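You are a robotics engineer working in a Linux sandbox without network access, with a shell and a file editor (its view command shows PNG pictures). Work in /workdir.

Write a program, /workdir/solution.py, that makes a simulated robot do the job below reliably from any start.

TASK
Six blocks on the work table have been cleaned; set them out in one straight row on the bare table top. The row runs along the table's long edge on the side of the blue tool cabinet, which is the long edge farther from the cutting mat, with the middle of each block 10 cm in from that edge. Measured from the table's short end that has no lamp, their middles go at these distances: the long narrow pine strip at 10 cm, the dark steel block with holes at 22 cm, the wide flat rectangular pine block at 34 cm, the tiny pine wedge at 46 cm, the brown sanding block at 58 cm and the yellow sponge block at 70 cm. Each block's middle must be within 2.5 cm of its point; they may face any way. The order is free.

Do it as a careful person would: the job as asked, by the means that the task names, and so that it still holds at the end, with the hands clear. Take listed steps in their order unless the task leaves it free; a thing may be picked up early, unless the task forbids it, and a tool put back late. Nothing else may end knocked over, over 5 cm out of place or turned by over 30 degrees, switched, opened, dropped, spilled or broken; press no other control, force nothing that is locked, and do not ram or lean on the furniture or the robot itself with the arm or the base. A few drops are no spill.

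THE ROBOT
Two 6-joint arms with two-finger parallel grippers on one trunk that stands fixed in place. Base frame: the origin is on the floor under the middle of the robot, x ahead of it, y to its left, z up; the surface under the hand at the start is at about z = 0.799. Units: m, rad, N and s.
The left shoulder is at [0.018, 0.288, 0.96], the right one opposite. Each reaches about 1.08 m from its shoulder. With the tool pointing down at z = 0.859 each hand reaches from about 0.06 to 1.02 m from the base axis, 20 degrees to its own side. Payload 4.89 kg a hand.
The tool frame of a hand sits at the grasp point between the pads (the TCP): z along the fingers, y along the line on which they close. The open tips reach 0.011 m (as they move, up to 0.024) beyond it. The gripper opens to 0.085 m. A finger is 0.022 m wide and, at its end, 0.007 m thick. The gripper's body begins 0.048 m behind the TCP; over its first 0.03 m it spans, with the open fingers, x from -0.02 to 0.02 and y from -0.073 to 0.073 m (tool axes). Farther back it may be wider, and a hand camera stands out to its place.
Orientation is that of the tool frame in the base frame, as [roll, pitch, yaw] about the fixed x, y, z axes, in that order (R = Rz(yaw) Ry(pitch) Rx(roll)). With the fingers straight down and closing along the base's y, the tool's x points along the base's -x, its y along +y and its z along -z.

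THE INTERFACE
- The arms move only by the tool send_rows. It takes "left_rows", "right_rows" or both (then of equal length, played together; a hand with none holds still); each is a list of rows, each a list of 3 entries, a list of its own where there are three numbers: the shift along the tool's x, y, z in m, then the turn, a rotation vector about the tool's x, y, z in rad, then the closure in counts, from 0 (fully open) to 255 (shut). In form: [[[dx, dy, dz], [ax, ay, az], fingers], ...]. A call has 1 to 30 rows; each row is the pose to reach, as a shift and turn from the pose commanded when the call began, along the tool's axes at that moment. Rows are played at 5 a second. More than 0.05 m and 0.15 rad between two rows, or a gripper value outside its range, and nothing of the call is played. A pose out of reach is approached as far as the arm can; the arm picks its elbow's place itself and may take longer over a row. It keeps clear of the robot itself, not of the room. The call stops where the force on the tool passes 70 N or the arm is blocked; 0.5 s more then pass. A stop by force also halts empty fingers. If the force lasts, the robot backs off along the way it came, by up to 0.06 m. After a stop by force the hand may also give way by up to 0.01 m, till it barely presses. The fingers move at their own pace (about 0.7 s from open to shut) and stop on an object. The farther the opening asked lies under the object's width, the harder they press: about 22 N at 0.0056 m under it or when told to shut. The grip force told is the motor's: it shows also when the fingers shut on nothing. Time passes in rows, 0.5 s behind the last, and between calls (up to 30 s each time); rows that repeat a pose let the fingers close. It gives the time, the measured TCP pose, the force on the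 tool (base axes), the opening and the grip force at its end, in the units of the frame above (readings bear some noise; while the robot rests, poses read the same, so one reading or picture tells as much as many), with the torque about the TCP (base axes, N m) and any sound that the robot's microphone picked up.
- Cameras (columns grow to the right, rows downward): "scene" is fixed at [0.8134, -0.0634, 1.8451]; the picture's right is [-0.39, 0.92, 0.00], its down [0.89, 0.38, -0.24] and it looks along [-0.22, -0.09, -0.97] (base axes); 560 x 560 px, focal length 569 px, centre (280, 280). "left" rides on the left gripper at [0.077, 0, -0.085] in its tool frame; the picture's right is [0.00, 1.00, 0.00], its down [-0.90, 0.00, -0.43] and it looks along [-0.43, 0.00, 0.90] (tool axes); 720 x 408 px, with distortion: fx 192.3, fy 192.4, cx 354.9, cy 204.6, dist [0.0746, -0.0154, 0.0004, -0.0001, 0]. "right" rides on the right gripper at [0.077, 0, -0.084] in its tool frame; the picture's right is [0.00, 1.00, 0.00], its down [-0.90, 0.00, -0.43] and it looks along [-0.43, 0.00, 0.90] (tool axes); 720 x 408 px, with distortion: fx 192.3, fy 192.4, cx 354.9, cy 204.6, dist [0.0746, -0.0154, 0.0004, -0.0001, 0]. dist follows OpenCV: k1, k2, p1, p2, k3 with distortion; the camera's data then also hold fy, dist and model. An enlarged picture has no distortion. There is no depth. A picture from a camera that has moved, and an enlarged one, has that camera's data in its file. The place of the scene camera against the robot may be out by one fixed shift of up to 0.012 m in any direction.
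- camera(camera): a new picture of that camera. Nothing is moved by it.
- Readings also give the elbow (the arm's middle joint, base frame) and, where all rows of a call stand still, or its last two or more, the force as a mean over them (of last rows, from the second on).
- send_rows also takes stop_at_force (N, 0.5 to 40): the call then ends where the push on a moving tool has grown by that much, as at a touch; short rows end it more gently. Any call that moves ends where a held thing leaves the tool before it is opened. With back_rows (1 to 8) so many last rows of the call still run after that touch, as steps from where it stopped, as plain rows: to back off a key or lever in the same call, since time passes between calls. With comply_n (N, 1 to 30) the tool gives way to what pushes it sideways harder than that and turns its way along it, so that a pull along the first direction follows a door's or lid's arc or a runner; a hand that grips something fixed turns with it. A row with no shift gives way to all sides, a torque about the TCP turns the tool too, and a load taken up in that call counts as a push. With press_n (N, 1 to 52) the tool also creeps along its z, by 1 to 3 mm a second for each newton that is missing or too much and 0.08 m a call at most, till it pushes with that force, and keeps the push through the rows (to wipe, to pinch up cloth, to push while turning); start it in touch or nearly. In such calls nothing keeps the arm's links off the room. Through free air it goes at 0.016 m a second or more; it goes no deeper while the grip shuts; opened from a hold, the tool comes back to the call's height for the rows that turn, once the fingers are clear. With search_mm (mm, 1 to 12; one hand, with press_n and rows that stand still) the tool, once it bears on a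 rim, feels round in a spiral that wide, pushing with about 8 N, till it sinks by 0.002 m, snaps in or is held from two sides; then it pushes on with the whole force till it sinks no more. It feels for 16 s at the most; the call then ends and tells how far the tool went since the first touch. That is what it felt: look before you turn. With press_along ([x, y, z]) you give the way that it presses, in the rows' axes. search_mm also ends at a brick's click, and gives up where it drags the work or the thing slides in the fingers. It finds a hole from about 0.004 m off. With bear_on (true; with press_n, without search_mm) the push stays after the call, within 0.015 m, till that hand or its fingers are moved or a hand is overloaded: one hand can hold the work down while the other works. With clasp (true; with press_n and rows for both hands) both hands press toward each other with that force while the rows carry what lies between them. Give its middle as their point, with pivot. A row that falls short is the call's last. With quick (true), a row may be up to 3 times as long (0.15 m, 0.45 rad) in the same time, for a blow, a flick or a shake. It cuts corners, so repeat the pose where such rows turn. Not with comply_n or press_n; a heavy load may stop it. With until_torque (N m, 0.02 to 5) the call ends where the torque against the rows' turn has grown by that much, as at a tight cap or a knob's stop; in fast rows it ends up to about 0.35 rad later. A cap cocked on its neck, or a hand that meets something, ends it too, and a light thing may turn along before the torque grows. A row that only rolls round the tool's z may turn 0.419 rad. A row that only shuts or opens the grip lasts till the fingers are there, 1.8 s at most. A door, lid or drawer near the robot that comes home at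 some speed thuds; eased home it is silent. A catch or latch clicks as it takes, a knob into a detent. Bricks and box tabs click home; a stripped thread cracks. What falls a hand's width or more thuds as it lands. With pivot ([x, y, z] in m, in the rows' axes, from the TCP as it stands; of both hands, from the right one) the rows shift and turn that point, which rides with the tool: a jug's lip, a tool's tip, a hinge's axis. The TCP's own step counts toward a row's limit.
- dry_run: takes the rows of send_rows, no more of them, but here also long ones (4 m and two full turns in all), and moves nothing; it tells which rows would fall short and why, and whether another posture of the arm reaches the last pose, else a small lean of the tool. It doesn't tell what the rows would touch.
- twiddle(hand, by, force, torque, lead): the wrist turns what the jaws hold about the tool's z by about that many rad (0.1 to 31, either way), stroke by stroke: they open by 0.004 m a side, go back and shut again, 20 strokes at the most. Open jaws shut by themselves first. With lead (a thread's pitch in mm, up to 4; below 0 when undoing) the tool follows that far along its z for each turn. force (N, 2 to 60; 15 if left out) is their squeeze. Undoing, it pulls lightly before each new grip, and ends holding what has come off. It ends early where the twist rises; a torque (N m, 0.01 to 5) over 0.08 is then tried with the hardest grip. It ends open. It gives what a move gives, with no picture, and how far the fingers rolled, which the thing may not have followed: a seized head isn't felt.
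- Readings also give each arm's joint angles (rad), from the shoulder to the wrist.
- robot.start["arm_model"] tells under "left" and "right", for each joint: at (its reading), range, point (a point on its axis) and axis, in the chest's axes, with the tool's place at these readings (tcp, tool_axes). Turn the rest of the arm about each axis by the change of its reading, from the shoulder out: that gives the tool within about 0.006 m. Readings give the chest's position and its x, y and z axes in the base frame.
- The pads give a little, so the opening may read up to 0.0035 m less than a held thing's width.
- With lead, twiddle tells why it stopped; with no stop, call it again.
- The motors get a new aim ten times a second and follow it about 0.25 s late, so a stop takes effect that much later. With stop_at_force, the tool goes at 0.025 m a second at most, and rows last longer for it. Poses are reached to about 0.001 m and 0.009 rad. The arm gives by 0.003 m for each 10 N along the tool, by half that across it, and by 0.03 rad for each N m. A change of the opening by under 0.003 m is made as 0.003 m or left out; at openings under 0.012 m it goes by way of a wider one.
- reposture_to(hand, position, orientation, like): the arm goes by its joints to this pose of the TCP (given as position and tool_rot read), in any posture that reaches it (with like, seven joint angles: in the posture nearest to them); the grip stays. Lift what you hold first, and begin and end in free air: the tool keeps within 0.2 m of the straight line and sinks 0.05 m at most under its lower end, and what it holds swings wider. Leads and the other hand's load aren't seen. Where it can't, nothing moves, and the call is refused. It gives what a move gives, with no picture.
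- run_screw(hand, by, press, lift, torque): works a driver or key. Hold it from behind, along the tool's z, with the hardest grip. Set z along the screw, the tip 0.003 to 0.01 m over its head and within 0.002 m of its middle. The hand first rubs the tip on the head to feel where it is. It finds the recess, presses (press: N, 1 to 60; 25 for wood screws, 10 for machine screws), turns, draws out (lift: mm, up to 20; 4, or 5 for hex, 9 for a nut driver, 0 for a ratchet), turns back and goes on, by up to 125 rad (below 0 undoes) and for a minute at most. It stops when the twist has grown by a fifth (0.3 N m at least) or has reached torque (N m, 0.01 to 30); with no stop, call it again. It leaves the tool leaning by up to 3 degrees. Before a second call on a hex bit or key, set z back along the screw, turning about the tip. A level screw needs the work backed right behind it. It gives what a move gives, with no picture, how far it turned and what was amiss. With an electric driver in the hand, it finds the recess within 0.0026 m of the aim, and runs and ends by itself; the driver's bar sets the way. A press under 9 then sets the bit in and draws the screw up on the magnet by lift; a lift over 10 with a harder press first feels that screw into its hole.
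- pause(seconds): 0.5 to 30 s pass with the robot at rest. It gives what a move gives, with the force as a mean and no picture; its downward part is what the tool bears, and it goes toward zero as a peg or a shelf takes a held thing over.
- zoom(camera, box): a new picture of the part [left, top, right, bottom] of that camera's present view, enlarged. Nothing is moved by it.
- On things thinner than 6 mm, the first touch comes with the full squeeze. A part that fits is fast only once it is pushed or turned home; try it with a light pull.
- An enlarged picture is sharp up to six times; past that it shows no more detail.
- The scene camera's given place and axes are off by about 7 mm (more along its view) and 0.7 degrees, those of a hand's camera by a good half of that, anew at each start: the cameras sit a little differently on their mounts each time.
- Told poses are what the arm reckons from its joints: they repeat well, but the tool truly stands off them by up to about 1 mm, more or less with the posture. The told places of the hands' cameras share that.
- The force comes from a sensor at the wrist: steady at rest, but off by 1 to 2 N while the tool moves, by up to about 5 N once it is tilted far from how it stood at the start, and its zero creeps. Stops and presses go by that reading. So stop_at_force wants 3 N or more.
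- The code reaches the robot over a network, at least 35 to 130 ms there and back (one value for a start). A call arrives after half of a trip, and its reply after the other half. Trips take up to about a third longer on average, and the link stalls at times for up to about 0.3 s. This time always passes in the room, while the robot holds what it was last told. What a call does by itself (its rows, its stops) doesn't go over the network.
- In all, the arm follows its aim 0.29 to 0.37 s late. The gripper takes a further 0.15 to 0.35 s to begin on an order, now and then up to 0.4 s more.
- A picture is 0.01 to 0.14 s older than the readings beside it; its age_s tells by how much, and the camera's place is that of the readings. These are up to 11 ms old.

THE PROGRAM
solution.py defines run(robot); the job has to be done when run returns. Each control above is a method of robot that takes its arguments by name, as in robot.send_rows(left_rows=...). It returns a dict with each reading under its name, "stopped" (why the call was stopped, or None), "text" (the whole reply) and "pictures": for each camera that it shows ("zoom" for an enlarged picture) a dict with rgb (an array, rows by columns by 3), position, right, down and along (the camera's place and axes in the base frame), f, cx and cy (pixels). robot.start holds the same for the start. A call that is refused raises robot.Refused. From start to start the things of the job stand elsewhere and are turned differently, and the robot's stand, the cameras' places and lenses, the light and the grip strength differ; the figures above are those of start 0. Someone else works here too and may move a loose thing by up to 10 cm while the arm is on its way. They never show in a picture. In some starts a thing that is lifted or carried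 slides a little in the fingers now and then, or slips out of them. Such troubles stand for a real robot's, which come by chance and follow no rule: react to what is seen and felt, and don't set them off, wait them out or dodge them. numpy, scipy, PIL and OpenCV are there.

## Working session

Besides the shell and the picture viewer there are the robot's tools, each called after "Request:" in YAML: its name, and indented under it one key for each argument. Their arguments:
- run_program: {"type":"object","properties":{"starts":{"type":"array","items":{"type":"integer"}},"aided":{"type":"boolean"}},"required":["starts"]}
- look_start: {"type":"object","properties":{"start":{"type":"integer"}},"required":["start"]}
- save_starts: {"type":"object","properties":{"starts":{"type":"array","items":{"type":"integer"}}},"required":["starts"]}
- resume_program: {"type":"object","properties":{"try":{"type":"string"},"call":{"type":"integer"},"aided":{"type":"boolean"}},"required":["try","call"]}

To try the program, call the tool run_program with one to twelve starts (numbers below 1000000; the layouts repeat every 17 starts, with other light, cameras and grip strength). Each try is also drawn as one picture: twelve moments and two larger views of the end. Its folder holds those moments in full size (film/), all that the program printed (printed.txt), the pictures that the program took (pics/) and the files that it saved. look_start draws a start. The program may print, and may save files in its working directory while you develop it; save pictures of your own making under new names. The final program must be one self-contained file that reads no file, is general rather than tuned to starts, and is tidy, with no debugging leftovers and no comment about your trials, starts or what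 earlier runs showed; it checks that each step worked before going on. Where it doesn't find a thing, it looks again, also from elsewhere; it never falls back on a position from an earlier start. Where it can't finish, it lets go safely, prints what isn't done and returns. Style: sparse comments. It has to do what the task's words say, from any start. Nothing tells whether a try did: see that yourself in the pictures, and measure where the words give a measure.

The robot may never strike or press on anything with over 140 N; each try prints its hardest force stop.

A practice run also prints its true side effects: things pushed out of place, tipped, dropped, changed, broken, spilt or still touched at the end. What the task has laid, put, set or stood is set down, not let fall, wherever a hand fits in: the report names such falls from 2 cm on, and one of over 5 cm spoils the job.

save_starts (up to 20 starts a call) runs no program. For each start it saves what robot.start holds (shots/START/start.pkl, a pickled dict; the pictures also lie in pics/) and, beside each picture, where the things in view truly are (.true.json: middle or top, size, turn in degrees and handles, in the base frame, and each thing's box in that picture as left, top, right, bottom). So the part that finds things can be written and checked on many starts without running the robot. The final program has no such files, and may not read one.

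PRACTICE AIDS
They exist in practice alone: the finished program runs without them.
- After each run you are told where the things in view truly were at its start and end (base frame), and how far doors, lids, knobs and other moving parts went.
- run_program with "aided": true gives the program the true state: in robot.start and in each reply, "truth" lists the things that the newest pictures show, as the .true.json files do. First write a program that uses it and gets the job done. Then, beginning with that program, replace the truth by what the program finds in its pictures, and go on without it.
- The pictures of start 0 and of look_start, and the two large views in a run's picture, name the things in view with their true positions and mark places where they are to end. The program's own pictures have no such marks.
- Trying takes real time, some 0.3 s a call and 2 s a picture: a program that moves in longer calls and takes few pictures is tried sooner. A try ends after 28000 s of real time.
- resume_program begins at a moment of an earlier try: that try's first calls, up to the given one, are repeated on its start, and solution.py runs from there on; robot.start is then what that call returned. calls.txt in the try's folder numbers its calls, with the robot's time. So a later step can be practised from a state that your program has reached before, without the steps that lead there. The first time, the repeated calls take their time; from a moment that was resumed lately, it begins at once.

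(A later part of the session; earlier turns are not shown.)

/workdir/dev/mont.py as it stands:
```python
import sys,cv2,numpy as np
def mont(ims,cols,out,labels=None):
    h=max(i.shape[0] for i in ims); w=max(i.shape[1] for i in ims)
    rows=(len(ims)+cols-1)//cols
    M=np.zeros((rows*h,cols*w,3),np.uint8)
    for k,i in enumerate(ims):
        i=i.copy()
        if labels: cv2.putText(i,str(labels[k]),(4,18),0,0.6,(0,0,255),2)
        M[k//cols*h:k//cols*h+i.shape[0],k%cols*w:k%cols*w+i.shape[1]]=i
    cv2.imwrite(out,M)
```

View /workdir/dev/m0.png

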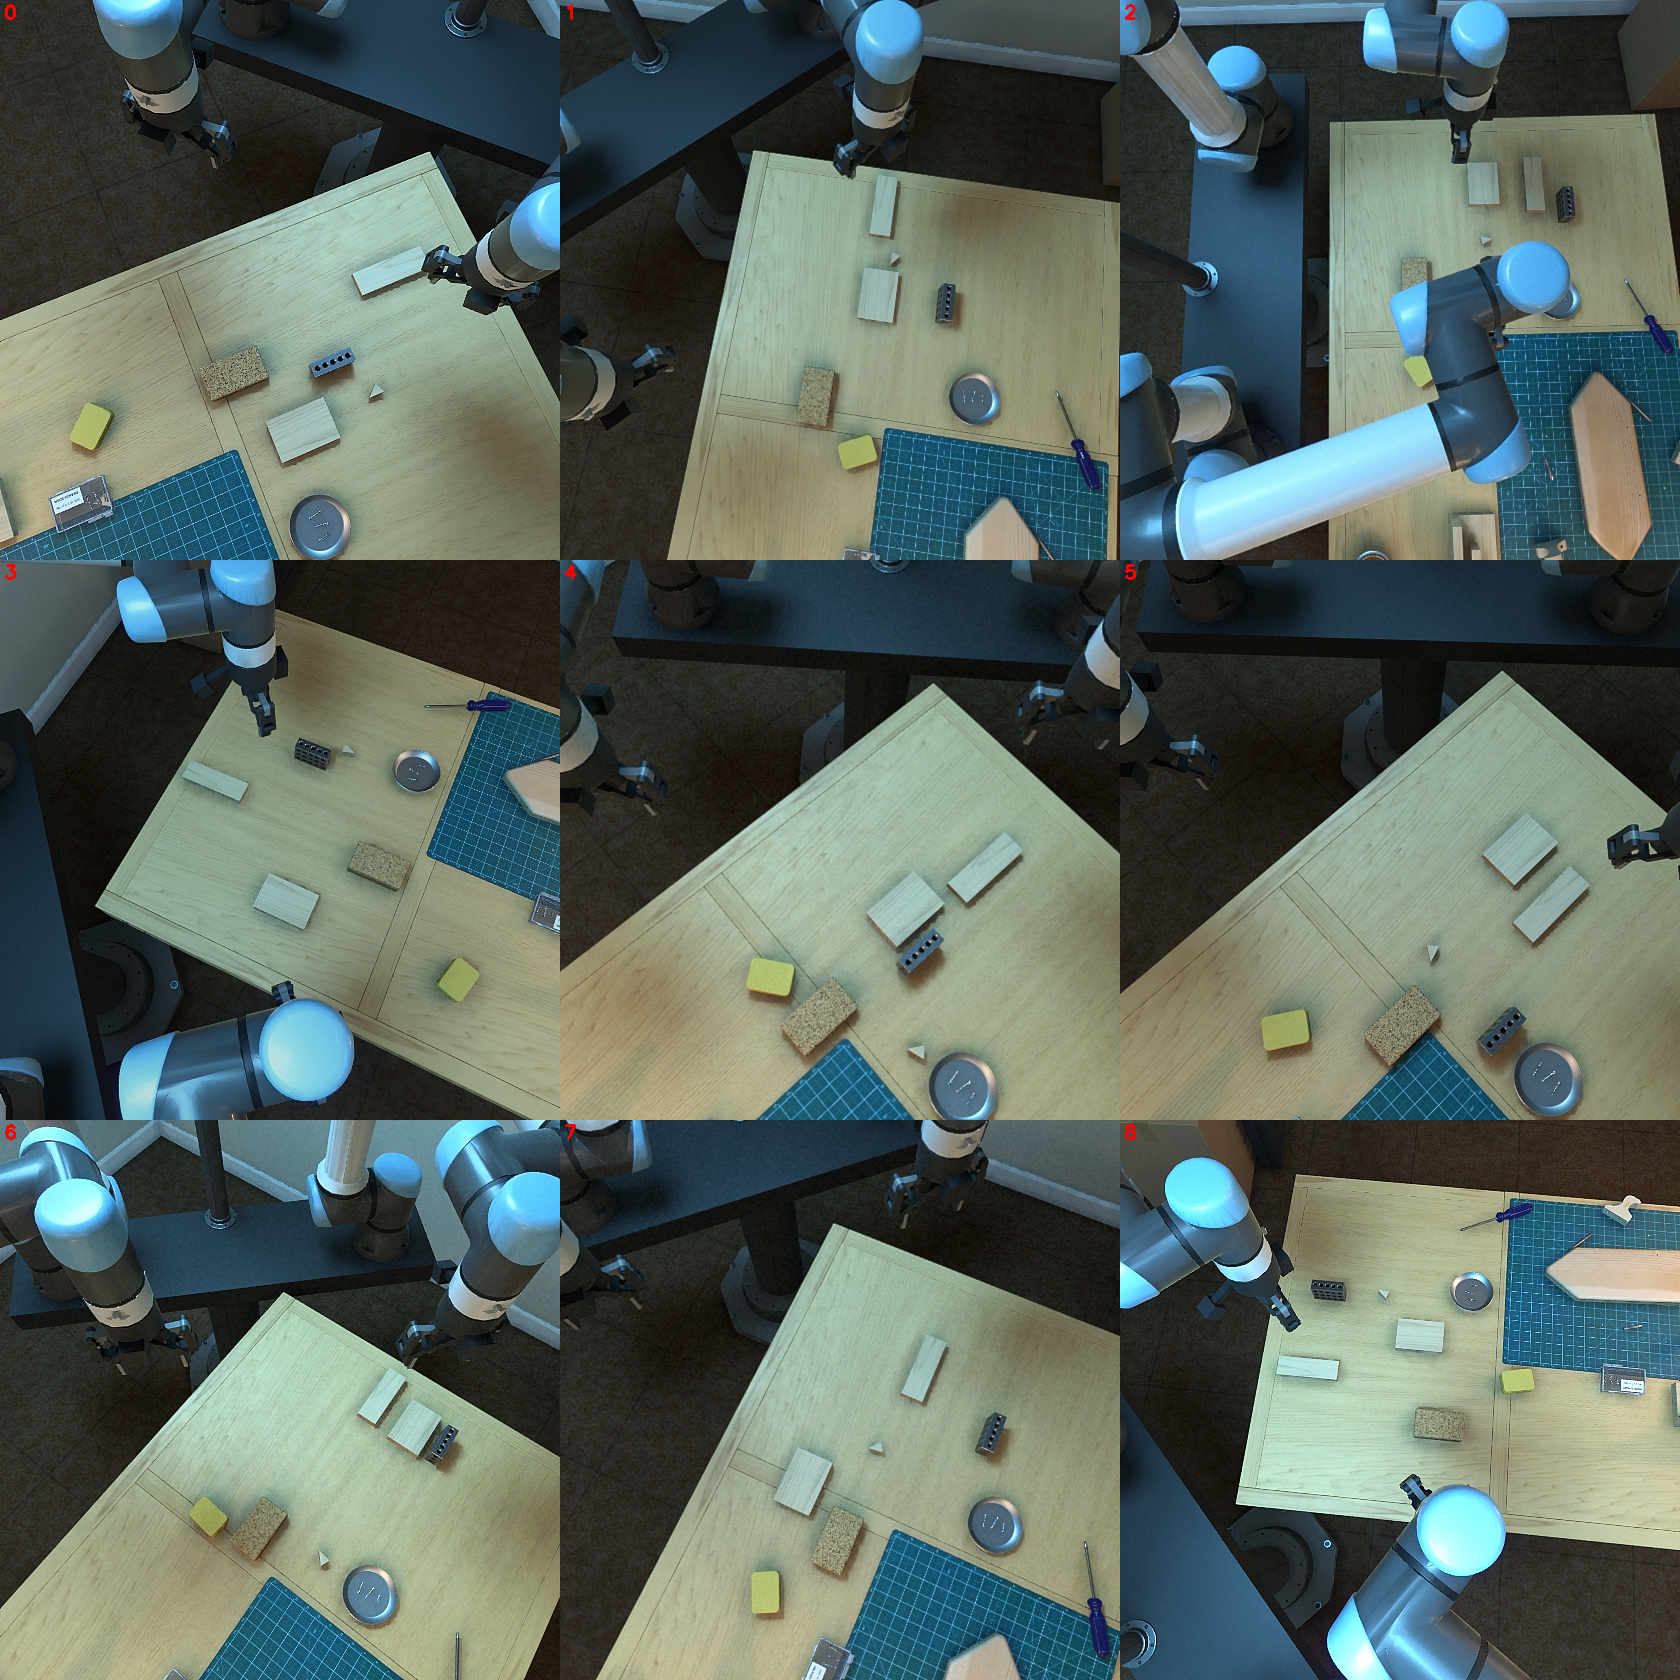

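View /workdir/dev/m1.png

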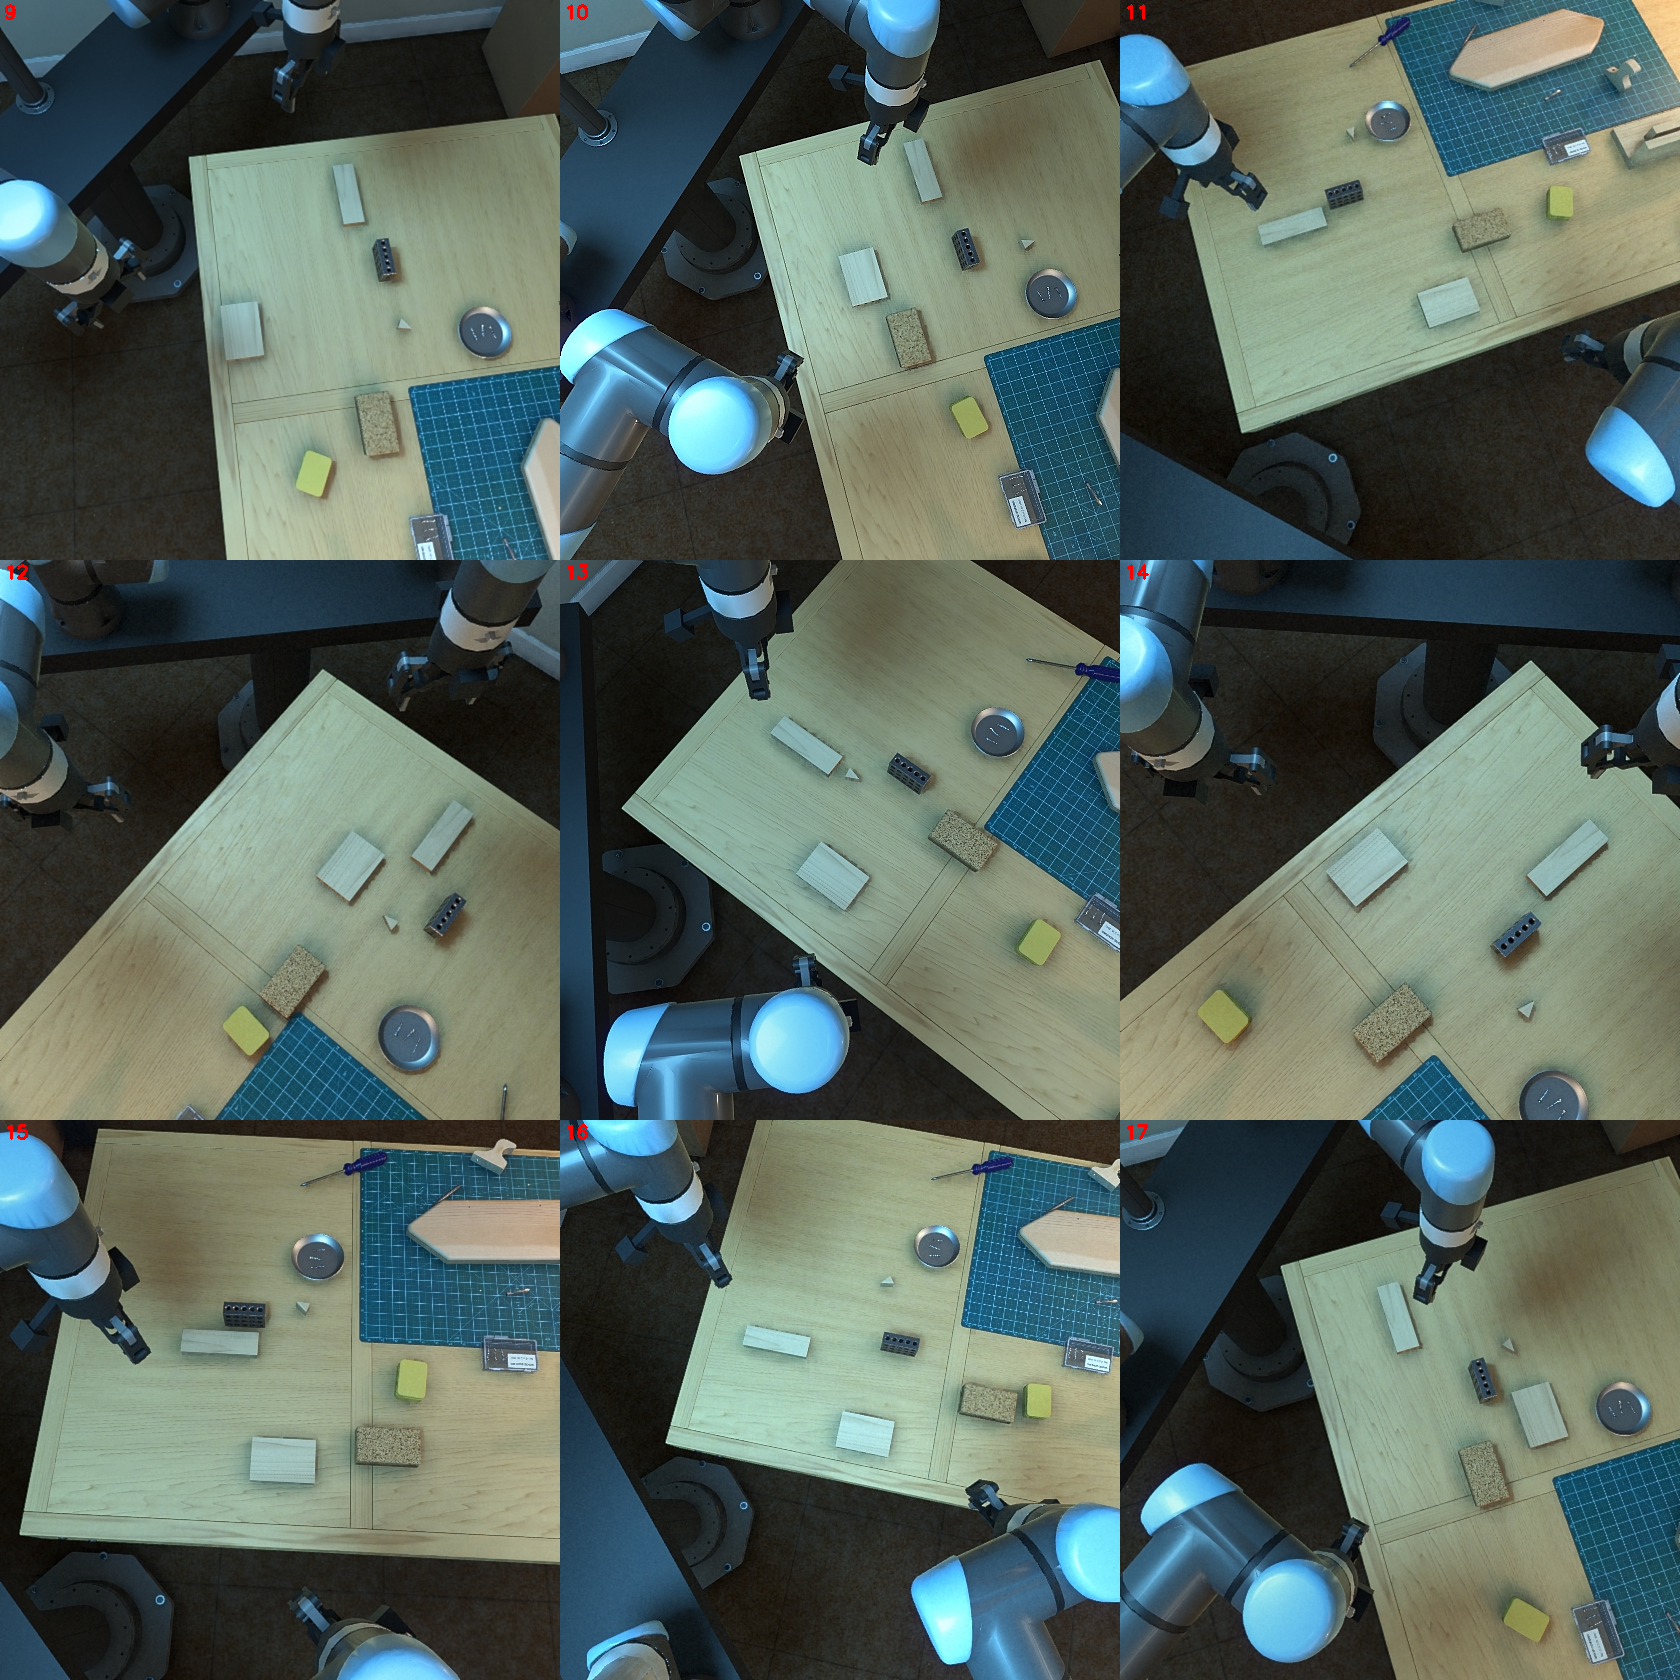

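```bash
cd /workdir; cat > solution.py <<'E'
import numpy as np, pickle, cv2
from scipy.spatial.transform import Rotation as Rot

def pose(r,h): return np.array(r[h+'_position']), Rot.from_euler('xyz',r[h+'_tool_rot']).as_matrix()
def down(yaw): return Rot.from_euler('xyz',[np.pi,0,np.pi+yaw]).as_matrix()
def run(robot):
    r=robot.start
    T={t['name']:t for t in r['truth']} if isinstance(r['truth'],list) else r['truth']
    print(r['truth'])
    st={'r':r}
    def move(h,p,R,g=0):
        p0,R0=pose(st['r'],h)
        d=R0.T@(np.array(p)-p0); a=Rot.from_matrix(R0.T@R).as_rotvec()
        n=int(max(np.linalg.norm(d)/0.045,np.linalg.norm(a)/0.14))+1
        rows=[[list(d*(i+1)/n),list(a*(i+1)/n),g] for i in range(n)]
        st['r']=robot.send_rows(**{h+'_rows':rows})
        print(st['r']['text'], list(st['r'].keys()), list(st['r'].get('pictures',{})))
    def zoom(cam,pic,P,half):
        v=np.array(P)-pic['position']
        u=pic['cx']+pic['f']*(v@pic['right'])/(v@pic['along']); w=pic['cy']+pic['f']*(v@pic['down'])/(v@pic['along'])
        z=robot.zoom(camera=cam,box=[int(u-half),int(w-half),int(u+half),int(w+half)])
        print(z['text'],{k:(v if k!='rgb' else v.shape) for k,v in z['pictures']['zoom'].items()})
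    c=np.array(T['wood scrap']['centre'])
    zoom('scene',r['pictures']['scene'],c,45)
    for yaw in [0,1.57,-1.57]:
        R=down(yaw)
        move('left',np.r_[c[:2]+R[:2,0]*-0.03,0.88],R)
        pic=robot.camera(camera='left'); print(pic['text'])
        pic=pic['pictures']['left']
        zoom('left',pic,c,50)
    z=robot.zoom(camera='left',box=[0,0,720,408]);print(z['text'],{k:(v if k!='rgb' else v.shape) for k,v in z['pictures']['zoom'].items()})
    z=robot.zoom(camera='left',box=[200,0,520,300]);print(z['text'],{k:(v if k!='rgb' else v.shape) for k,v in z['pictures']['zoom'].items()})
    d=robot.dry_run(right_rows=[[[-0.45,0,0.3],[0,0,0],0]]); print(d)
    d=robot.dry_run(right_rows=[[[-0.25,0,0.3],[0,0,0],0]]); print(d)
    print(robot.pause(seconds=0.5))
E
```

```text
(no output)
```

Request:
run_program:
  starts: [0]
  aided: true

```text
start 0: the program ran to its end; ended at 10 s after 15 calls; force stops 0; side effects: none; picture: runs/002_start0/film.png
truly, at the start (base frame, m): pine strip middle [0.491, 0.039, 0.808], turned 135.0 degrees; work table middle [1.135, -0.279, 0.4], turned 135.0 degrees; steel setup block middle [0.694, -0.003, 0.824], turned 135.0 degrees; pine blank middle [0.819, -0.007, 0.808], turned 135.0 degrees; wood scrap middle [0.708, 0.085, 0.808], turned 133.0 degrees; sanding block middle [0.775, -0.156, 0.814], turned 135.0 degrees; wax sponge middle [0.952, -0.349, 0.813]
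truly, at the end (base frame, m): pine strip middle [0.491, 0.039, 0.808], turned 135.0 degrees; work table middle [1.135, -0.279, 0.4], turned 135.0 degrees; steel setup block middle [0.694, -0.003, 0.824], turned 135.0 degrees; pine blank middle [0.819, -0.007, 0.808], turned 135.0 degrees; wood scrap middle [0.708, 0.085, 0.808], turned 133.0 degrees; sanding block middle [0.775, -0.156, 0.814], turned 135.0 degrees; wax sponge middle [0.952, -0.349, 0.813]; steel dish middle [0.955, 0.078, 0.807], turned 135.0 degrees
[0.5326, -0.3065, 1.1273]\nright_tool_rot: [3.14, 0.0, -3.14]\nright_contact_force: [0.1, -0.4, 0.2]\nright_mean force: [-0.06, -0.32, 0.13]\nright_torque: [0.06, 0.03, 0.01]\nright_opening: 0.0852\nright_grasp_force: 0.0\nright_joint angles: [-0.044, -0.058, 0.0, 1.667, 1.609, 1.569, -0.045]\nright_elbow: [0.0362, -0.412, 1.384]\nchest position: [0.0001, 0.0001, 0.96]\nchest axes: [[1.0, 0.0, 0.0], [0.0, 1.0, 0.0], [0.0, 0.0, 1.0]]', 'time_s': 9.5, 'left_position': [0.7088, 0.0936, 0.8801], 'left_tool_rot': [3.14, -0.004, -0.36], 'left_contact_force': [0.0, 0.2, -0.5], 'left_mean force': [0.09, 0.01, -0.43], 'left_torque': [-0.04, -0.03, 0.01], 'left_opening': 0.0852, 'left_grasp_force': 0.0, 'left_joint angles': [0.279, 0.661, 0.0, 1.367, 2.033, 1.569, 3.061], 'left_elbow': [0.3089, 0.3412, 1.2951], 'right_position': [0.5326, -0.3065, 1.1273], 'right_tool_rot': [3.14, 0.0, -3.14], 'right_contact_force': [0.1, -0.4, 0.2], 'right_mean force': [-0.06, -0.32, 0.13], 'right_torque': [0.06, 0.03, 0.01], 'right_opening': 0.0852, 'right_grasp_force': 0.0, 'right_joint angles': [-0.044, -0.058, 0.0, 1.667, 1.609, 1.569, -0.045], 'right_elbow': [0.0362, -0.412, 1.384], 'chest position': [0.0001, 0.0001, 0.96], 'chest axes': [[1.0, 0.0, 0.0], [0.0, 1.0, 0.0], [0.0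, 0.0, 1.0]], 'truth': [{'name': 'pine strip', 'centre': [0.491, 0.039, 0.808], 'size': [0.14, 0.045, 0.019], 'yaw': 135.0, 'tilt': 0, 'foot_top_z': [0.799, 0.818]}, {'name': 'work table', 'centre': [1.135, -0.279, 0.4], 'size': [1.72, 0.85, 0.799], 'yaw': 135.0, 'tilt': 0, 'foot_top_z': [0.0, 0.799]}, {'name': 'steel setup block', 'centre': [0.694, -0.003, 0.824], 'size': [0.076, 0.025, 0.051], 'yaw': 135.0, 'tilt': 0, 'foot_top_z': [0.799, 0.85]}, {'name': 'pine blank', 'centre': [0.819, -0.007, 0.808], 'size': [0.11, 0.075, 0.019], 'yaw': 135.0, 'tilt': 0, 'foot_top_z': [0.799, 0.818]}, {'name': 'wood scrap', 'centre': [0.708, 0.085, 0.808], 'size': [0.029, 0.019, 0.019], 'yaw': 133.0, 'tilt': 0, 'foot_top_z': [0.799, 0.818]}, {'name': 'sanding block', 'centre': [0.775, -0.156, 0.814], 'size': [0.11, 0.062, 0.03], 'yaw': 135.0, 'tilt': 0, 'foot_top_z': [0.799, 0.829]}, {'name': 'wax sponge', 'centre': [0.952, -0.349, 0.813], 'corners': [[0.92, -0.37, 0.811], [0.984, -0.372, 0.825], [0.985, -0.327, 0.825], [0.92, -0.326, 0.806]], 'top_z': 0.827}, {'name': 'steel dish', 'centre': [0.955, 0.078, 0.807], 'size': [0.104, 0.101, 0.016], 'yaw': 135.0, 'tilt': 0, 'foot_top_z': [0.799, 0.815]}], 'pictures': {}}
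```

```bash
cd /workdir/runs/002_start0; ls . pics; cat calls.txt | cut -c1-200; grep -v "^left_\|^right_\|^chest" printed.txt | cut -c1-900 | sed -n 2,40p; python3 -c "
import cv2,glob
for f in sorted(glob.glob('pics/*.png')): print(f,cv2.imread(f).shape)"
```

```text
.:
calls.txt
film
film.png
pics
printed.txt
solution.py

pics:
000_left.json
000_left.png
000_right.json
000_right.png
000_scene.json
000_scene.png
001_zoom.json
001_zoom.png
003_left.json
003_left.png
004_zoom.json
004_zoom.png
007_left.json
007_left.png
008_zoom.json
008_zoom.png
010_left.json
010_left.png
011_zoom.json
011_zoom.png
012_zoom.json
012_zoom.png
013_zoom.json
013_zoom.png
1 0.1 s zoom
2 2.0 s send_rows
3 2.0 s camera
4 2.1 s zoom
5 5.2 s send_rows
6 5.3 s camera
7 5.3 s zoom
8 8.0 s send_rows
9 8.1 s camera
10 8.2 s zoom
11 8.2 s zoom
12 8.3 s zoom
13 8.4 s dry_run
14 8.5 s dry_run
15 9.5 s pause
6.22 times; it has an f, cx and cy of its own {'position': array([ 0.8134, -0.0634,  1.8451]), 'right': array([-0.3898,  0.9209,  0.    ]), 'down': array([ 0.8939,  0.3783, -0.2404]), 'along': array([-0.2214, -0.0937, -0.9707]), 'f': 3541.7, 'cx': -336.0, 'cy': -454.2, 'age_s': 0.098, 'rgb': (560, 560, 3)}
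time_s: 2.0
left joints allow a turn about the tool's z of: [3.316, -2.793]
taken
4.16 times; it has an f, cx and cy of its own {'position': array([0.6622, 0.0858, 0.9642]), 'right': array([3.0e-04, 1.0e+00, 1.1e-03]), 'down': array([ 9.034e-01, -7.000e-04,  4.289e-01]), 'along': array([ 4.289e-01,  8.000e-04, -9.034e-01]), 'f': 800.0, 'cx': 367.6, 'cy': 335.0, 'age_s': 0.031, 'rgb': (411, 720, 3)}
time_s: 5.2
left joints allow a turn about the tool's z of: [4.887, -1.222]
taken
4.16 times; it has an f, cx and cy of its own {'position': array([0.7094, 0.0386, 0.9654]), 'right': array([-1.    , -0.0031, -0.0038]), 'down': array([-0.0044,  0.9027,  0.4302]), 'along': array([ 0.0021,  0.4302, -0.9027]), 'f': 800.0, 'cx': 351.2, 'cy': 335.0, 'age_s': 0.038, 'rgb': (411, 720, 3)}
time_s: 8.0
left hand out of reach, approached as far as the arm can: row 10 (row 10: joint 6 at its end (1 is at the shoulder); short by 0.005 m and 0.157 rad)
left joints allow a turn about the tool's z of: [6.109, 0.0]
taken
4.14 times; it has an f, cx and cy of its own {'position': array([0.7815, 0.0673, 0.9653]), 'right': array([-3.516e-01, -9.362e-01,  8.000e-04]), 'down': array([-0.8466,  0.3183,  0.4267]), 'along': array([-0.3997,  0.1493, -0.9045]), 'f': 795.5, 'cx': 322.8, 'cy': 203.9, 'age_s': 0.024, 'rgb': (411, 720, 3)}
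1.03 times; it has an f, cx and cy of its own {'position': array([0.7815, 0.0673, 0.9653]), 'right': array([-3.518e-01, -9.361e-01,  8.000e-04]), 'down': array([-0.8465,  0.3185,  0.4266]), 'along': array([-0.3995,  0.1494, -0.9045]), 'f': 198.0, 'cx': 350.3, 'cy': 207.3, 'age_s': 0.048, 'rgb': (411, 720, 3)}
1.43 times; it has an f, cx and cy of its own {'position': array([0.7815, 0.0672, 0.9653]), 'right': array([-3.519e-01, -9.360e-01,  7.000e-04]), 'down': array([-0.8465,  0.3186,  0.4265]), 'along': array([-0.3995,  0.1494, -0.9045]), 'f': 275.7, 'cx': 353.2, 'cy': 276.9, 'age_s': 0.041, 'rgb': (411, 720, 3)}
{'stopped': None, 'text': 'right hand would fall short: row 1 (row 1: joint 3 at its end (1 is at the shoulder); short by 0.012 m and 0.0 rad; no clear posture reaches the last pose from here; it does with the tool turned by [0.367, -0.367, 0.0] rad about the base axes)', 'right hand would fall short': 'row 1 (row 1: joint 3 at its end (1 is at the shoulder); short by 0.012 m and 0.0 rad; no clear posture reaches the last pose from here; it does with the tool turned by [0.367, -0.367, 0.0] rad about the base axes)', 'truth': [{'name': 'pine strip', 'centre': [0.491, 0.039, 0.808], 'size': [0.14, 0.045, 0.019], 'yaw': 135.0, 'tilt': 0, 'foot_top_z': [0.799, 0.818]}, {'name': 'work table', 'centre': [1.135, -0.279, 0.4], 'size': [1.72, 0.85, 0.799], 'yaw': 135.0, 'tilt': 0, 'foot_top_z': [0.0, 0.799]}, {'name': 'steel setup block', 'centre': [0.694, -0.003, 0.824], 'size': [0.076, 0.025, 0
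{'stopped': None, 'text': 'every row is in reach', 'every row is in reach': '', 'truth': [{'name': 'pine strip', 'centre': [0.491, 0.039, 0.808], 'size': [0.14, 0.045, 0.019], 'yaw': 135.0, 'tilt': 0, 'foot_top_z': [0.799, 0.818]}, {'name': 'work table', 'centre': [1.135, -0.279, 0.4], 'size': [1.72, 0.85, 0.799], 'yaw': 135.0, 'tilt': 0, 'foot_top_z': [0.0, 0.799]}, {'name': 'steel setup block', 'centre': [0.694, -0.003, 0.824], 'size': [0.076, 0.025, 0.051], 'yaw': 135.0, 'tilt': 0, 'foot_top_z': [0.799, 0.85]}, {'name': 'pine blank', 'centre': [0.819, -0.007, 0.808], 'size': [0.11, 0.075, 0.019], 'yaw': 135.0, 'tilt': 0, 'foot_top_z': [0.799, 0.818]}, {'name': 'wood scrap', 'centre': [0.708, 0.085, 0.808], 'size': [0.029, 0.019, 0.019], 'yaw': 133.0, 'tilt': 0, 'foot_top_z': [0.799, 0.818]}, {'name': 'sanding block', 'centre': [0.775, -0.156, 0.814], 'size': [0.11, 0.062, 0.03], 'yaw'
{'stopped': None, 'text': 'time_s: 9.5\nleft_position: [0.7088, 0.0936, 0.8801]\nleft_tool_rot: [3.14, -0.004, -0.36]\nleft_contact_force: [0.0, 0.2, -0.5]\nleft_mean force: [0.09, 0.01, -0.43]\nleft_torque: [-0.04, -0.03, 0.01]\nleft_opening: 0.0852\nleft_grasp_force: 0.0\nleft_joint angles: [0.279, 0.661, 0.0, 1.367, 2.033, 1.569, 3.061]\nleft_elbow: [0.3089, 0.3412, 1.2951]\nright_position: [0.5326, -0.3065, 1.1273]\nright_tool_rot: [3.14, 0.0, -3.14]\nright_contact_force: [0.1, -0.4, 0.2]\nright_mean force: [-0.06, -0.32, 0.13]\nright_torque: [0.06, 0.03, 0.01]\nright_opening: 0.0852\nright_grasp_force: 0.0\nright_joint angles: [-0.044, -0.058, 0.0, 1.667, 1.609, 1.569, -0.045]\nright_elbow: [0.0362, -0.412, 1.384]\nchest position: [0.0001, 0.0001, 0.96]\nchest axes: [[1.0, 0.0, 0.0], [0.0, 1.0, 0.0], [0.0, 0.0, 1.0]]', 'time_s': 9.5, 'left_position': [0.7088, 0.0936, 0.8801], 'left_
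pics/000_left.png (408, 720, 3)
pics/000_right.png (408, 720, 3)
pics/000_scene.png (560, 560, 3)
pics/001_zoom.png (560, 560, 3)
pics/003_left.png (408, 720, 3)
pics/004_zoom.png (411, 720, 3)
pics/007_left.png (408, 720, 3)
pics/008_zoom.png (411, 720, 3)
pics/010_left.png (408, 720, 3)
pics/011_zoom.png (411, 720, 3)
pics/012_zoom.png (411, 720, 3)
pics/013_zoom.png (411, 720, 3)
```

```bash
cd /workdir; python3 - <<'E'
import sys; sys.path.insert(0,'dev')
from mont import *
d='runs/002_start0/pics/'
n=['001_zoom','003_left','004_zoom','008_zoom','011_zoom','013_zoom']
mont([cv2.imread(d+k+'.png')[-411:] if k!='001_zoom' else cv2.imread(d+k+'.png')[75:486] for k in n],2,'dev/a.png',n)
E
```

```text
(no output)
```

View /workdir/dev/a.png

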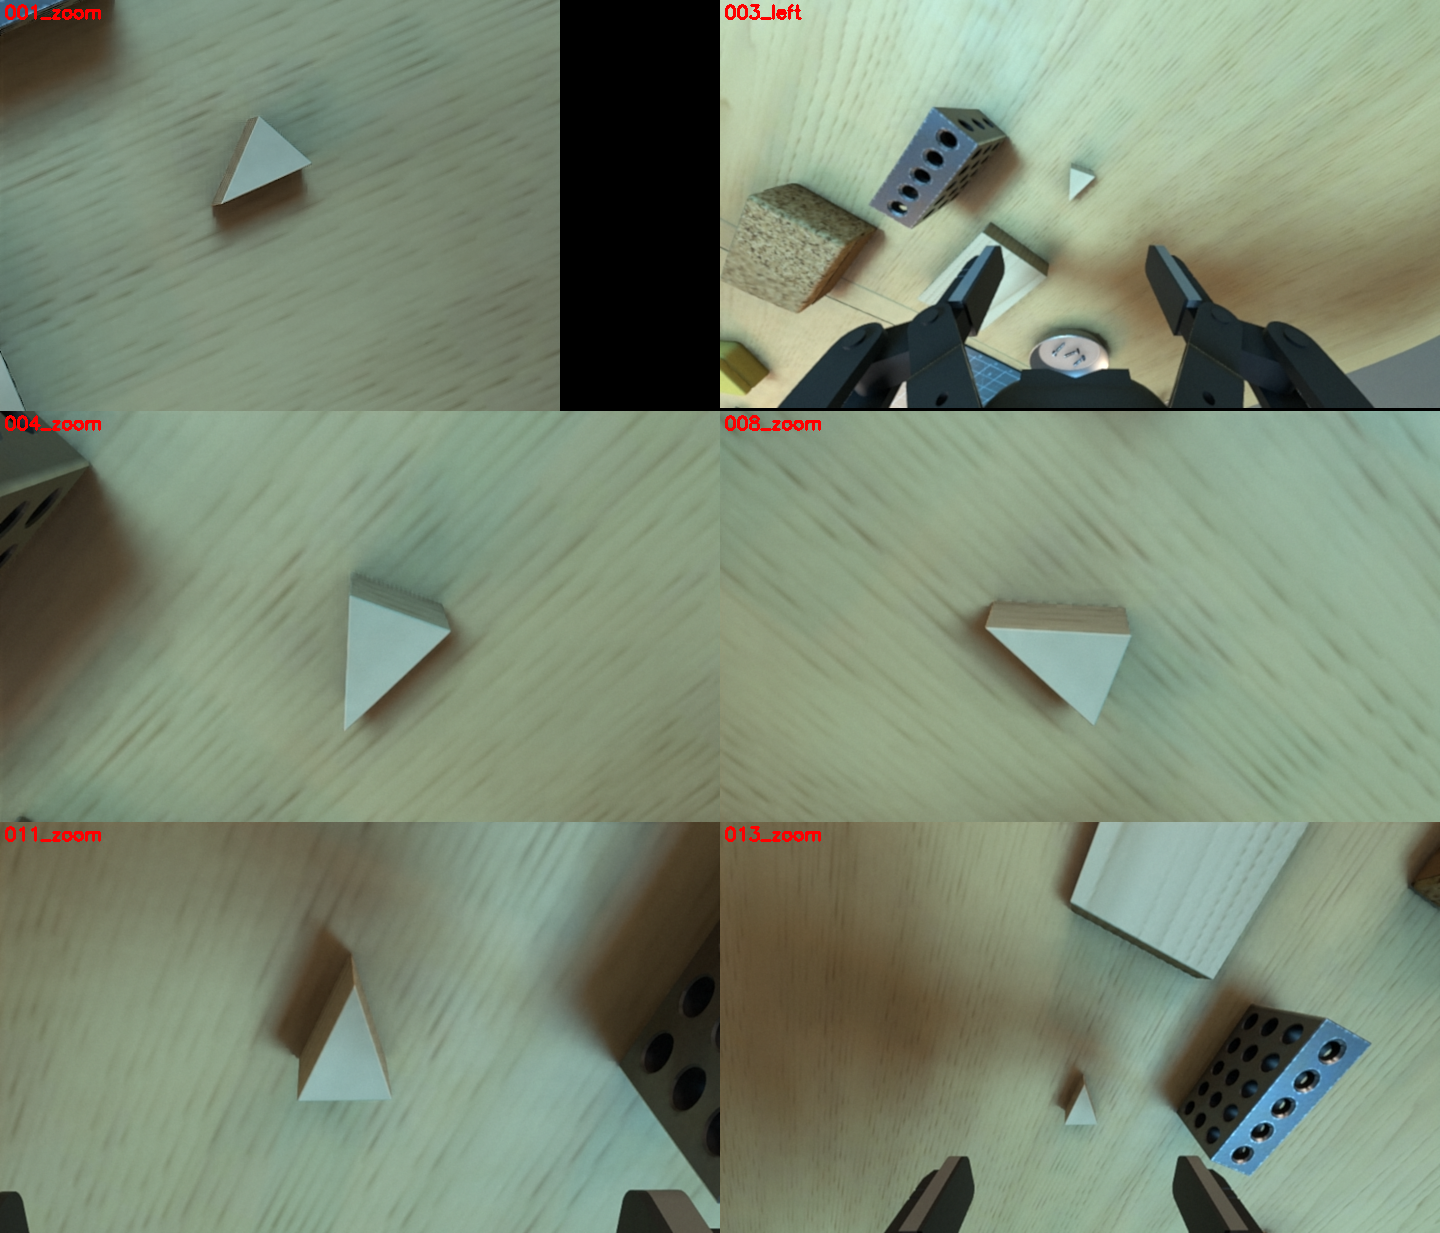

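Request:
save_starts:
  starts: [20,21,22,23,24,25,26,27,28,29,30,31,32,33,34,35,36,37,38,39]

```text
shots/20: start.pkl, pics/000_scene.true.json, pics/000_right.true.json, pics/000_left.true.json
shots/21: start.pkl, pics/000_scene.true.json, pics/000_right.true.json, pics/000_left.true.json
shots/22: start.pkl, pics/000_scene.true.json, pics/000_right.true.json, pics/000_left.true.json
shots/23: start.pkl, pics/000_scene.true.json, pics/000_right.true.json, pics/000_left.true.json
shots/24: start.pkl, pics/000_scene.true.json, pics/000_right.true.json, pics/000_left.true.json
shots/25: start.pkl, pics/000_scene.true.json, pics/000_right.true.json, pics/000_left.true.json
shots/26: start.pkl, pics/000_scene.true.json, pics/000_right.true.json, pics/000_left.true.json
shots/27: start.pkl, pics/000_scene.true.json, pics/000_right.true.json, pics/000_left.true.json
shots/28: start.pkl, pics/000_scene.true.json, pics/000_right.true.json, pics/000_left.true.json
shots/29: start.pkl, pics/000_scene.true.json, pics/000_right.true.json, pics/000_left.true.json
shots/30: start.pkl, pics/000_scene.true.json, pics/000_right.true.json, pics/000_left.true.json
shots/31: start.pkl, pics/000_scene.true.json, pics/000_right.true.json, pics/000_left.true.json
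shots/32: start.pkl, pics/000_scene.true.json, pics/000_right.true.json, pics/000_left.true.json
shots/33: start.pkl, pics/000_scene.true.json, pics/000_right.true.json, pics/000_left.true.json
shots/34: start.pkl, pics/000_scene.true.json, pics/000_right.true.json, pics/000_left.true.json
shots/35: start.pkl, pics/000_scene.true.json, pics/000_right.true.json, pics/000_left.true.json
shots/36: start.pkl, pics/000_scene.true.json, pics/000_right.true.json, pics/000_left.true.json
shots/37: start.pkl, pics/000_scene.true.json, pics/000_right.true.json, pics/000_left.true.json
shots/38: start.pkl, pics/000_scene.true.json, pics/000_right.true.json, pics/000_left.true.json
shots/39: start.pkl, pics/000_scene.true.json, pics/000_right.true.json, pics/000_left.true.json
```

Request:
save_starts:
  starts: [40,41,42,43,44,45,46,47,48,49,50,51,52,53,54,55,56,57,58,59]

```text
shots/40: start.pkl, pics/000_scene.true.json, pics/000_right.true.json, pics/000_left.true.json
shots/41: start.pkl, pics/000_scene.true.json, pics/000_right.true.json, pics/000_left.true.json
shots/42: start.pkl, pics/000_scene.true.json, pics/000_right.true.json, pics/000_left.true.json
shots/43: start.pkl, pics/000_scene.true.json, pics/000_right.true.json, pics/000_left.true.json
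shots/44: start.pkl, pics/000_scene.true.json, pics/000_right.true.json, pics/000_left.true.json
shots/45: start.pkl, pics/000_scene.true.json, pics/000_right.true.json, pics/000_left.true.json
shots/46: start.pkl, pics/000_scene.true.json, pics/000_right.true.json, pics/000_left.true.json
shots/47: start.pkl, pics/000_scene.true.json, pics/000_right.true.json, pics/000_left.true.json
shots/48: start.pkl, pics/000_scene.true.json, pics/000_right.true.json, pics/000_left.true.json
shots/49: start.pkl, pics/000_scene.true.json, pics/000_right.true.json, pics/000_left.true.json
shots/50: start.pkl, pics/000_scene.true.json, pics/000_right.true.json, pics/000_left.true.json
shots/51: start.pkl, pics/000_scene.true.json, pics/000_right.true.json, pics/000_left.true.json
shots/52: start.pkl, pics/000_scene.true.json, pics/000_right.true.json, pics/000_left.true.json
shots/53: start.pkl, pics/000_scene.true.json, pics/000_right.true.json, pics/000_left.true.json
shots/54: start.pkl, pics/000_scene.true.json, pics/000_right.true.json, pics/000_left.true.json
shots/55: start.pkl, pics/000_scene.true.json, pics/000_right.true.json, pics/000_left.true.json
shots/56: start.pkl, pics/000_scene.true.json, pics/000_right.true.json, pics/000_left.true.json
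shots/57: start.pkl, pics/000_scene.true.json, pics/000_right.true.json, pics/000_left.true.json
shots/58: start.pkl, pics/000_scene.true.json, pics/000_right.true.json, pics/000_left.true.json
shots/59: start.pkl, pics/000_scene.true.json, pics/000_right.true.json, pics/000_left.true.json
```

Request:
save_starts:
  starts: [60,61,62,63,64,65,66,67,68,69,70,71,72,73,74,75,76,77,78,79]

```text
shots/60: start.pkl, pics/000_scene.true.json, pics/000_right.true.json, pics/000_left.true.json
shots/61: start.pkl, pics/000_scene.true.json, pics/000_right.true.json, pics/000_left.true.json
shots/62: start.pkl, pics/000_scene.true.json, pics/000_right.true.json, pics/000_left.true.json
shots/63: start.pkl, pics/000_scene.true.json, pics/000_right.true.json, pics/000_left.true.json
shots/64: start.pkl, pics/000_scene.true.json, pics/000_right.true.json, pics/000_left.true.json
shots/65: start.pkl, pics/000_scene.true.json, pics/000_right.true.json, pics/000_left.true.json
shots/66: start.pkl, pics/000_scene.true.json, pics/000_right.true.json, pics/000_left.true.json
shots/67: start.pkl, pics/000_scene.true.json, pics/000_right.true.json, pics/000_left.true.json
shots/68: start.pkl, pics/000_scene.true.json, pics/000_right.true.json, pics/000_left.true.json
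shots/69: start.pkl, pics/000_scene.true.json, pics/000_right.true.json, pics/000_left.true.json
shots/70: start.pkl, pics/000_scene.true.json, pics/000_right.true.json, pics/000_left.true.json
shots/71: start.pkl, pics/000_scene.true.json, pics/000_right.true.json, pics/000_left.true.json
shots/72: start.pkl, pics/000_scene.true.json, pics/000_right.true.json, pics/000_left.true.json
shots/73: start.pkl, pics/000_scene.true.json, pics/000_right.true.json, pics/000_left.true.json
shots/74: start.pkl, pics/000_scene.true.json, pics/000_right.true.json, pics/000_left.true.json
shots/75: start.pkl, pics/000_scene.true.json, pics/000_right.true.json, pics/000_left.true.json
shots/76: start.pkl, pics/000_scene.true.json, pics/000_right.true.json, pics/000_left.true.json
shots/77: start.pkl, pics/000_scene.true.json, pics/000_right.true.json, pics/000_left.true.json
shots/78: start.pkl, pics/000_scene.true.json, pics/000_right.true.json, pics/000_left.true.json
shots/79: start.pkl, pics/000_scene.true.json, pics/000_right.true.json, pics/000_left.true.json
```

```bash
cd /workdir; cat > dev/util.py <<'E'
import json,pickle,numpy as np,cv2,sys
sys.path.insert(0,'/workdir/dev'); sys.path.insert(0,'/workdir')
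from mont import mont
NAMES={'pine strip':'strip','steel setup block':'steel','pine blank':'blank','wood scrap':'wedge','sanding block':'sanding','wax sponge':'sponge','work table':'table','steel dish':'dish'}
def load(s):
    st=pickle.load(open(f'/workdir/shots/{s}/start.pkl','rb')); T={}
    for k in (s,s%17,s%17+17):
      for c in ['scene','left','right']:
        for t in json.load(open(f'/workdir/shots/{k}/pics/000_{c}.true.json'))['things']: T.setdefault(NAMES.get(t['name'],t['name']),t)
    return st,T
def loadpic(f):
    p=json.load(open(f[:-4]+'.json')); p={k:(np.array(v) if isinstance(v,list) else v) for k,v in p.items()}
    p['rgb']=cv2.imread(f)[...,::-1].copy(); return p
def tframe(T):
    t=T['table']; a=np.radians(t['yaw']); u=-np.array([np.cos(a),np.sin(a)]); v=np.array([-u[1],u[0]])
    return np.array(t['centre'][:2])-0.86*u-0.425*v,u,v
E
python3 - <<'E'
import sys; sys.path.insert(0,'dev')
from util import *
ims=[]
for s in [2,5,8,11,15,27]:
    st,T=load(s); im=st['pictures']['scene']['rgb'].astype(np.float32)
    L=np.log(cv2.GaussianBlur(im,(0,0),0.8)+8)
    inv=L[...,1]-0.5*(L[...,0]+L[...,2]); yb=L[...,1]-L[...,2]
    f=lambda x,a,b: cv2.cvtColor(np.clip((x-a)/(b-a)*255,0,255).astype(np.uint8),cv2.COLOR_GRAY2BGR)
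    ims+=[im[...,::-1].astype(np.uint8),f(inv,0,0.35),f(yb,0,0.6)]
mont([cv2.resize(i,None,fx=.6,fy=.6,interpolation=cv2.INTER_AREA) for i in ims],6,'dev/a.png')
for s in range(17):
    st,T=load(s); o,u,v=tframe(T)
    print(s,o.round(3),{k:tuple(float(round(x,2)) for x in ((np.array(t['centre'][:2])-o)@u,(np.array(t['centre'][:2])-o)@v)) for k,t in sorted(T.items()) if k in NAMES.values() and k!='table'})
E
```

```text
0 [0.226 0.029] {'blank': (0.44, 0.39), 'sanding': (0.52, 0.26), 'sponge': (0.78, 0.25), 'steel': (0.35, 0.31), 'strip': (0.18, 0.19), 'wedge': (0.3, 0.38)}
1 [0.261 0.064] {'blank': (0.3, 0.33), 'sanding': (0.52, 0.23), 'sponge': (0.62, 0.33), 'steel': (0.3, 0.47), 'strip': (0.1, 0.31), 'wedge': (0.21, 0.35)}
2 [0.23 0.41] {'blank': (0.19, 0.39), 'dish': (0.48, 0.55), 'sanding': (0.43, 0.21), 'sponge': (0.64, 0.21), 'steel': (0.25, 0.58), 'strip': (0.19, 0.51), 'wedge': (0.34, 0.38)}
3 [0.226 0.029] {'blank': (0.34, 0.17), 'dish': (0.48, 0.55), 'sanding': (0.48, 0.31), 'sponge': (0.7, 0.16), 'steel': (0.26, 0.49), 'strip': (0.09, 0.34), 'wedge': (0.33, 0.53)}
4 [0.226 0.1  ] {'blank': (0.36, 0.29), 'sanding': (0.57, 0.33), 'sponge': (0.59, 0.23), 'steel': (0.39, 0.36), 'strip': (0.2, 0.33), 'wedge': (0.49, 0.46)}
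5 [0.226 0.17 ] {'blank': (0.24, 0.27), 'dish': (0.48, 0.55), 'sanding': (0.59, 0.34), 'sponge': (0.72, 0.23), 'steel': (0.48, 0.45), 'strip': (0.28, 0.37), 'wedge': (0.48, 0.29)}
6 [0.191 0.135] {'blank': (0.13, 0.45), 'sanding': (0.51, 0.31), 'sponge': (0.55, 0.21), 'steel': (0.14, 0.52), 'strip': (0.11, 0.36), 'wedge': (0.48, 0.44)}
7 [0.297 0.1  ] {'blank': (0.55, 0.19), 'sanding': (0.63, 0.29), 'sponge': (0.76, 0.21), 'steel': (0.32, 0.48), 'strip': (0.24, 0.31), 'wedge': (0.43, 0.29)}
8 [0.226 0.1  ] {'blank': (0.37, 0.42), 'dish': (0.48, 0.55), 'sanding': (0.43, 0.21), 'sponge': (0.6, 0.33), 'steel': (0.14, 0.51), 'strip': (0.12, 0.32), 'wedge': (0.27, 0.53)}
9 [0.297 0.1  ] {'blank': (0.41, 0.07), 'sanding': (0.62, 0.3), 'sponge': (0.69, 0.17), 'steel': (0.31, 0.38), 'strip': (0.15, 0.33), 'wedge': (0.45, 0.39)}
10 [0.226 0.1  ] {'blank': (0.34, 0.19), 'sanding': (0.49, 0.24), 'sponge': (0.67, 0.31), 'steel': (0.35, 0.41), 'strip': (0.15, 0.38), 'wedge': (0.37, 0.54)}
11 [0.261 0.064] {'blank': (0.46, 0.11), 'sanding': (0.58, 0.23), 'sponge': (0.77, 0.24), 'steel': (0.33, 0.4), 'strip': (0.21, 0.37), 'wedge': (0.39, 0.55)}
12 [0.261 0.064] {'blank': (0.3, 0.3), 'sanding': (0.53, 0.34), 'sponge': (0.64, 0.33), 'steel': (0.28, 0.48), 'strip': (0.15, 0.4), 'wedge': (0.34, 0.42)}
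13 [0.226 0.1  ] {'blank': (0.4, 0.13), 'sanding': (0.55, 0.33), 'sponge': (0.76, 0.26), 'steel': (0.39, 0.37), 'strip': (0.2, 0.3), 'wedge': (0.31, 0.31)}
14 [0.226 0.1  ] {'blank': (0.45, 0.09), 'dish': (0.48, 0.55), 'sanding': (0.58, 0.3), 'sponge': (0.77, 0.13), 'steel': (0.35, 0.33), 'strip': (0.2, 0.29), 'wedge': (0.41, 0.42)}
15 [0.226 0.1  ] {'blank': (0.43, 0.14), 'dish': (0.48, 0.55), 'sanding': (0.61, 0.18), 'sponge': (0.65, 0.3), 'steel': (0.35, 0.41), 'strip': (0.3, 0.36), 'wedge': (0.46, 0.44)}
16 [0.261 0.064] {'blank': (0.4, 0.1), 'sanding': (0.64, 0.22), 'sponge': (0.74, 0.24), 'steel': (0.44, 0.3), 'strip': (0.18, 0.26), 'wedge': (0.39, 0.45)}
```

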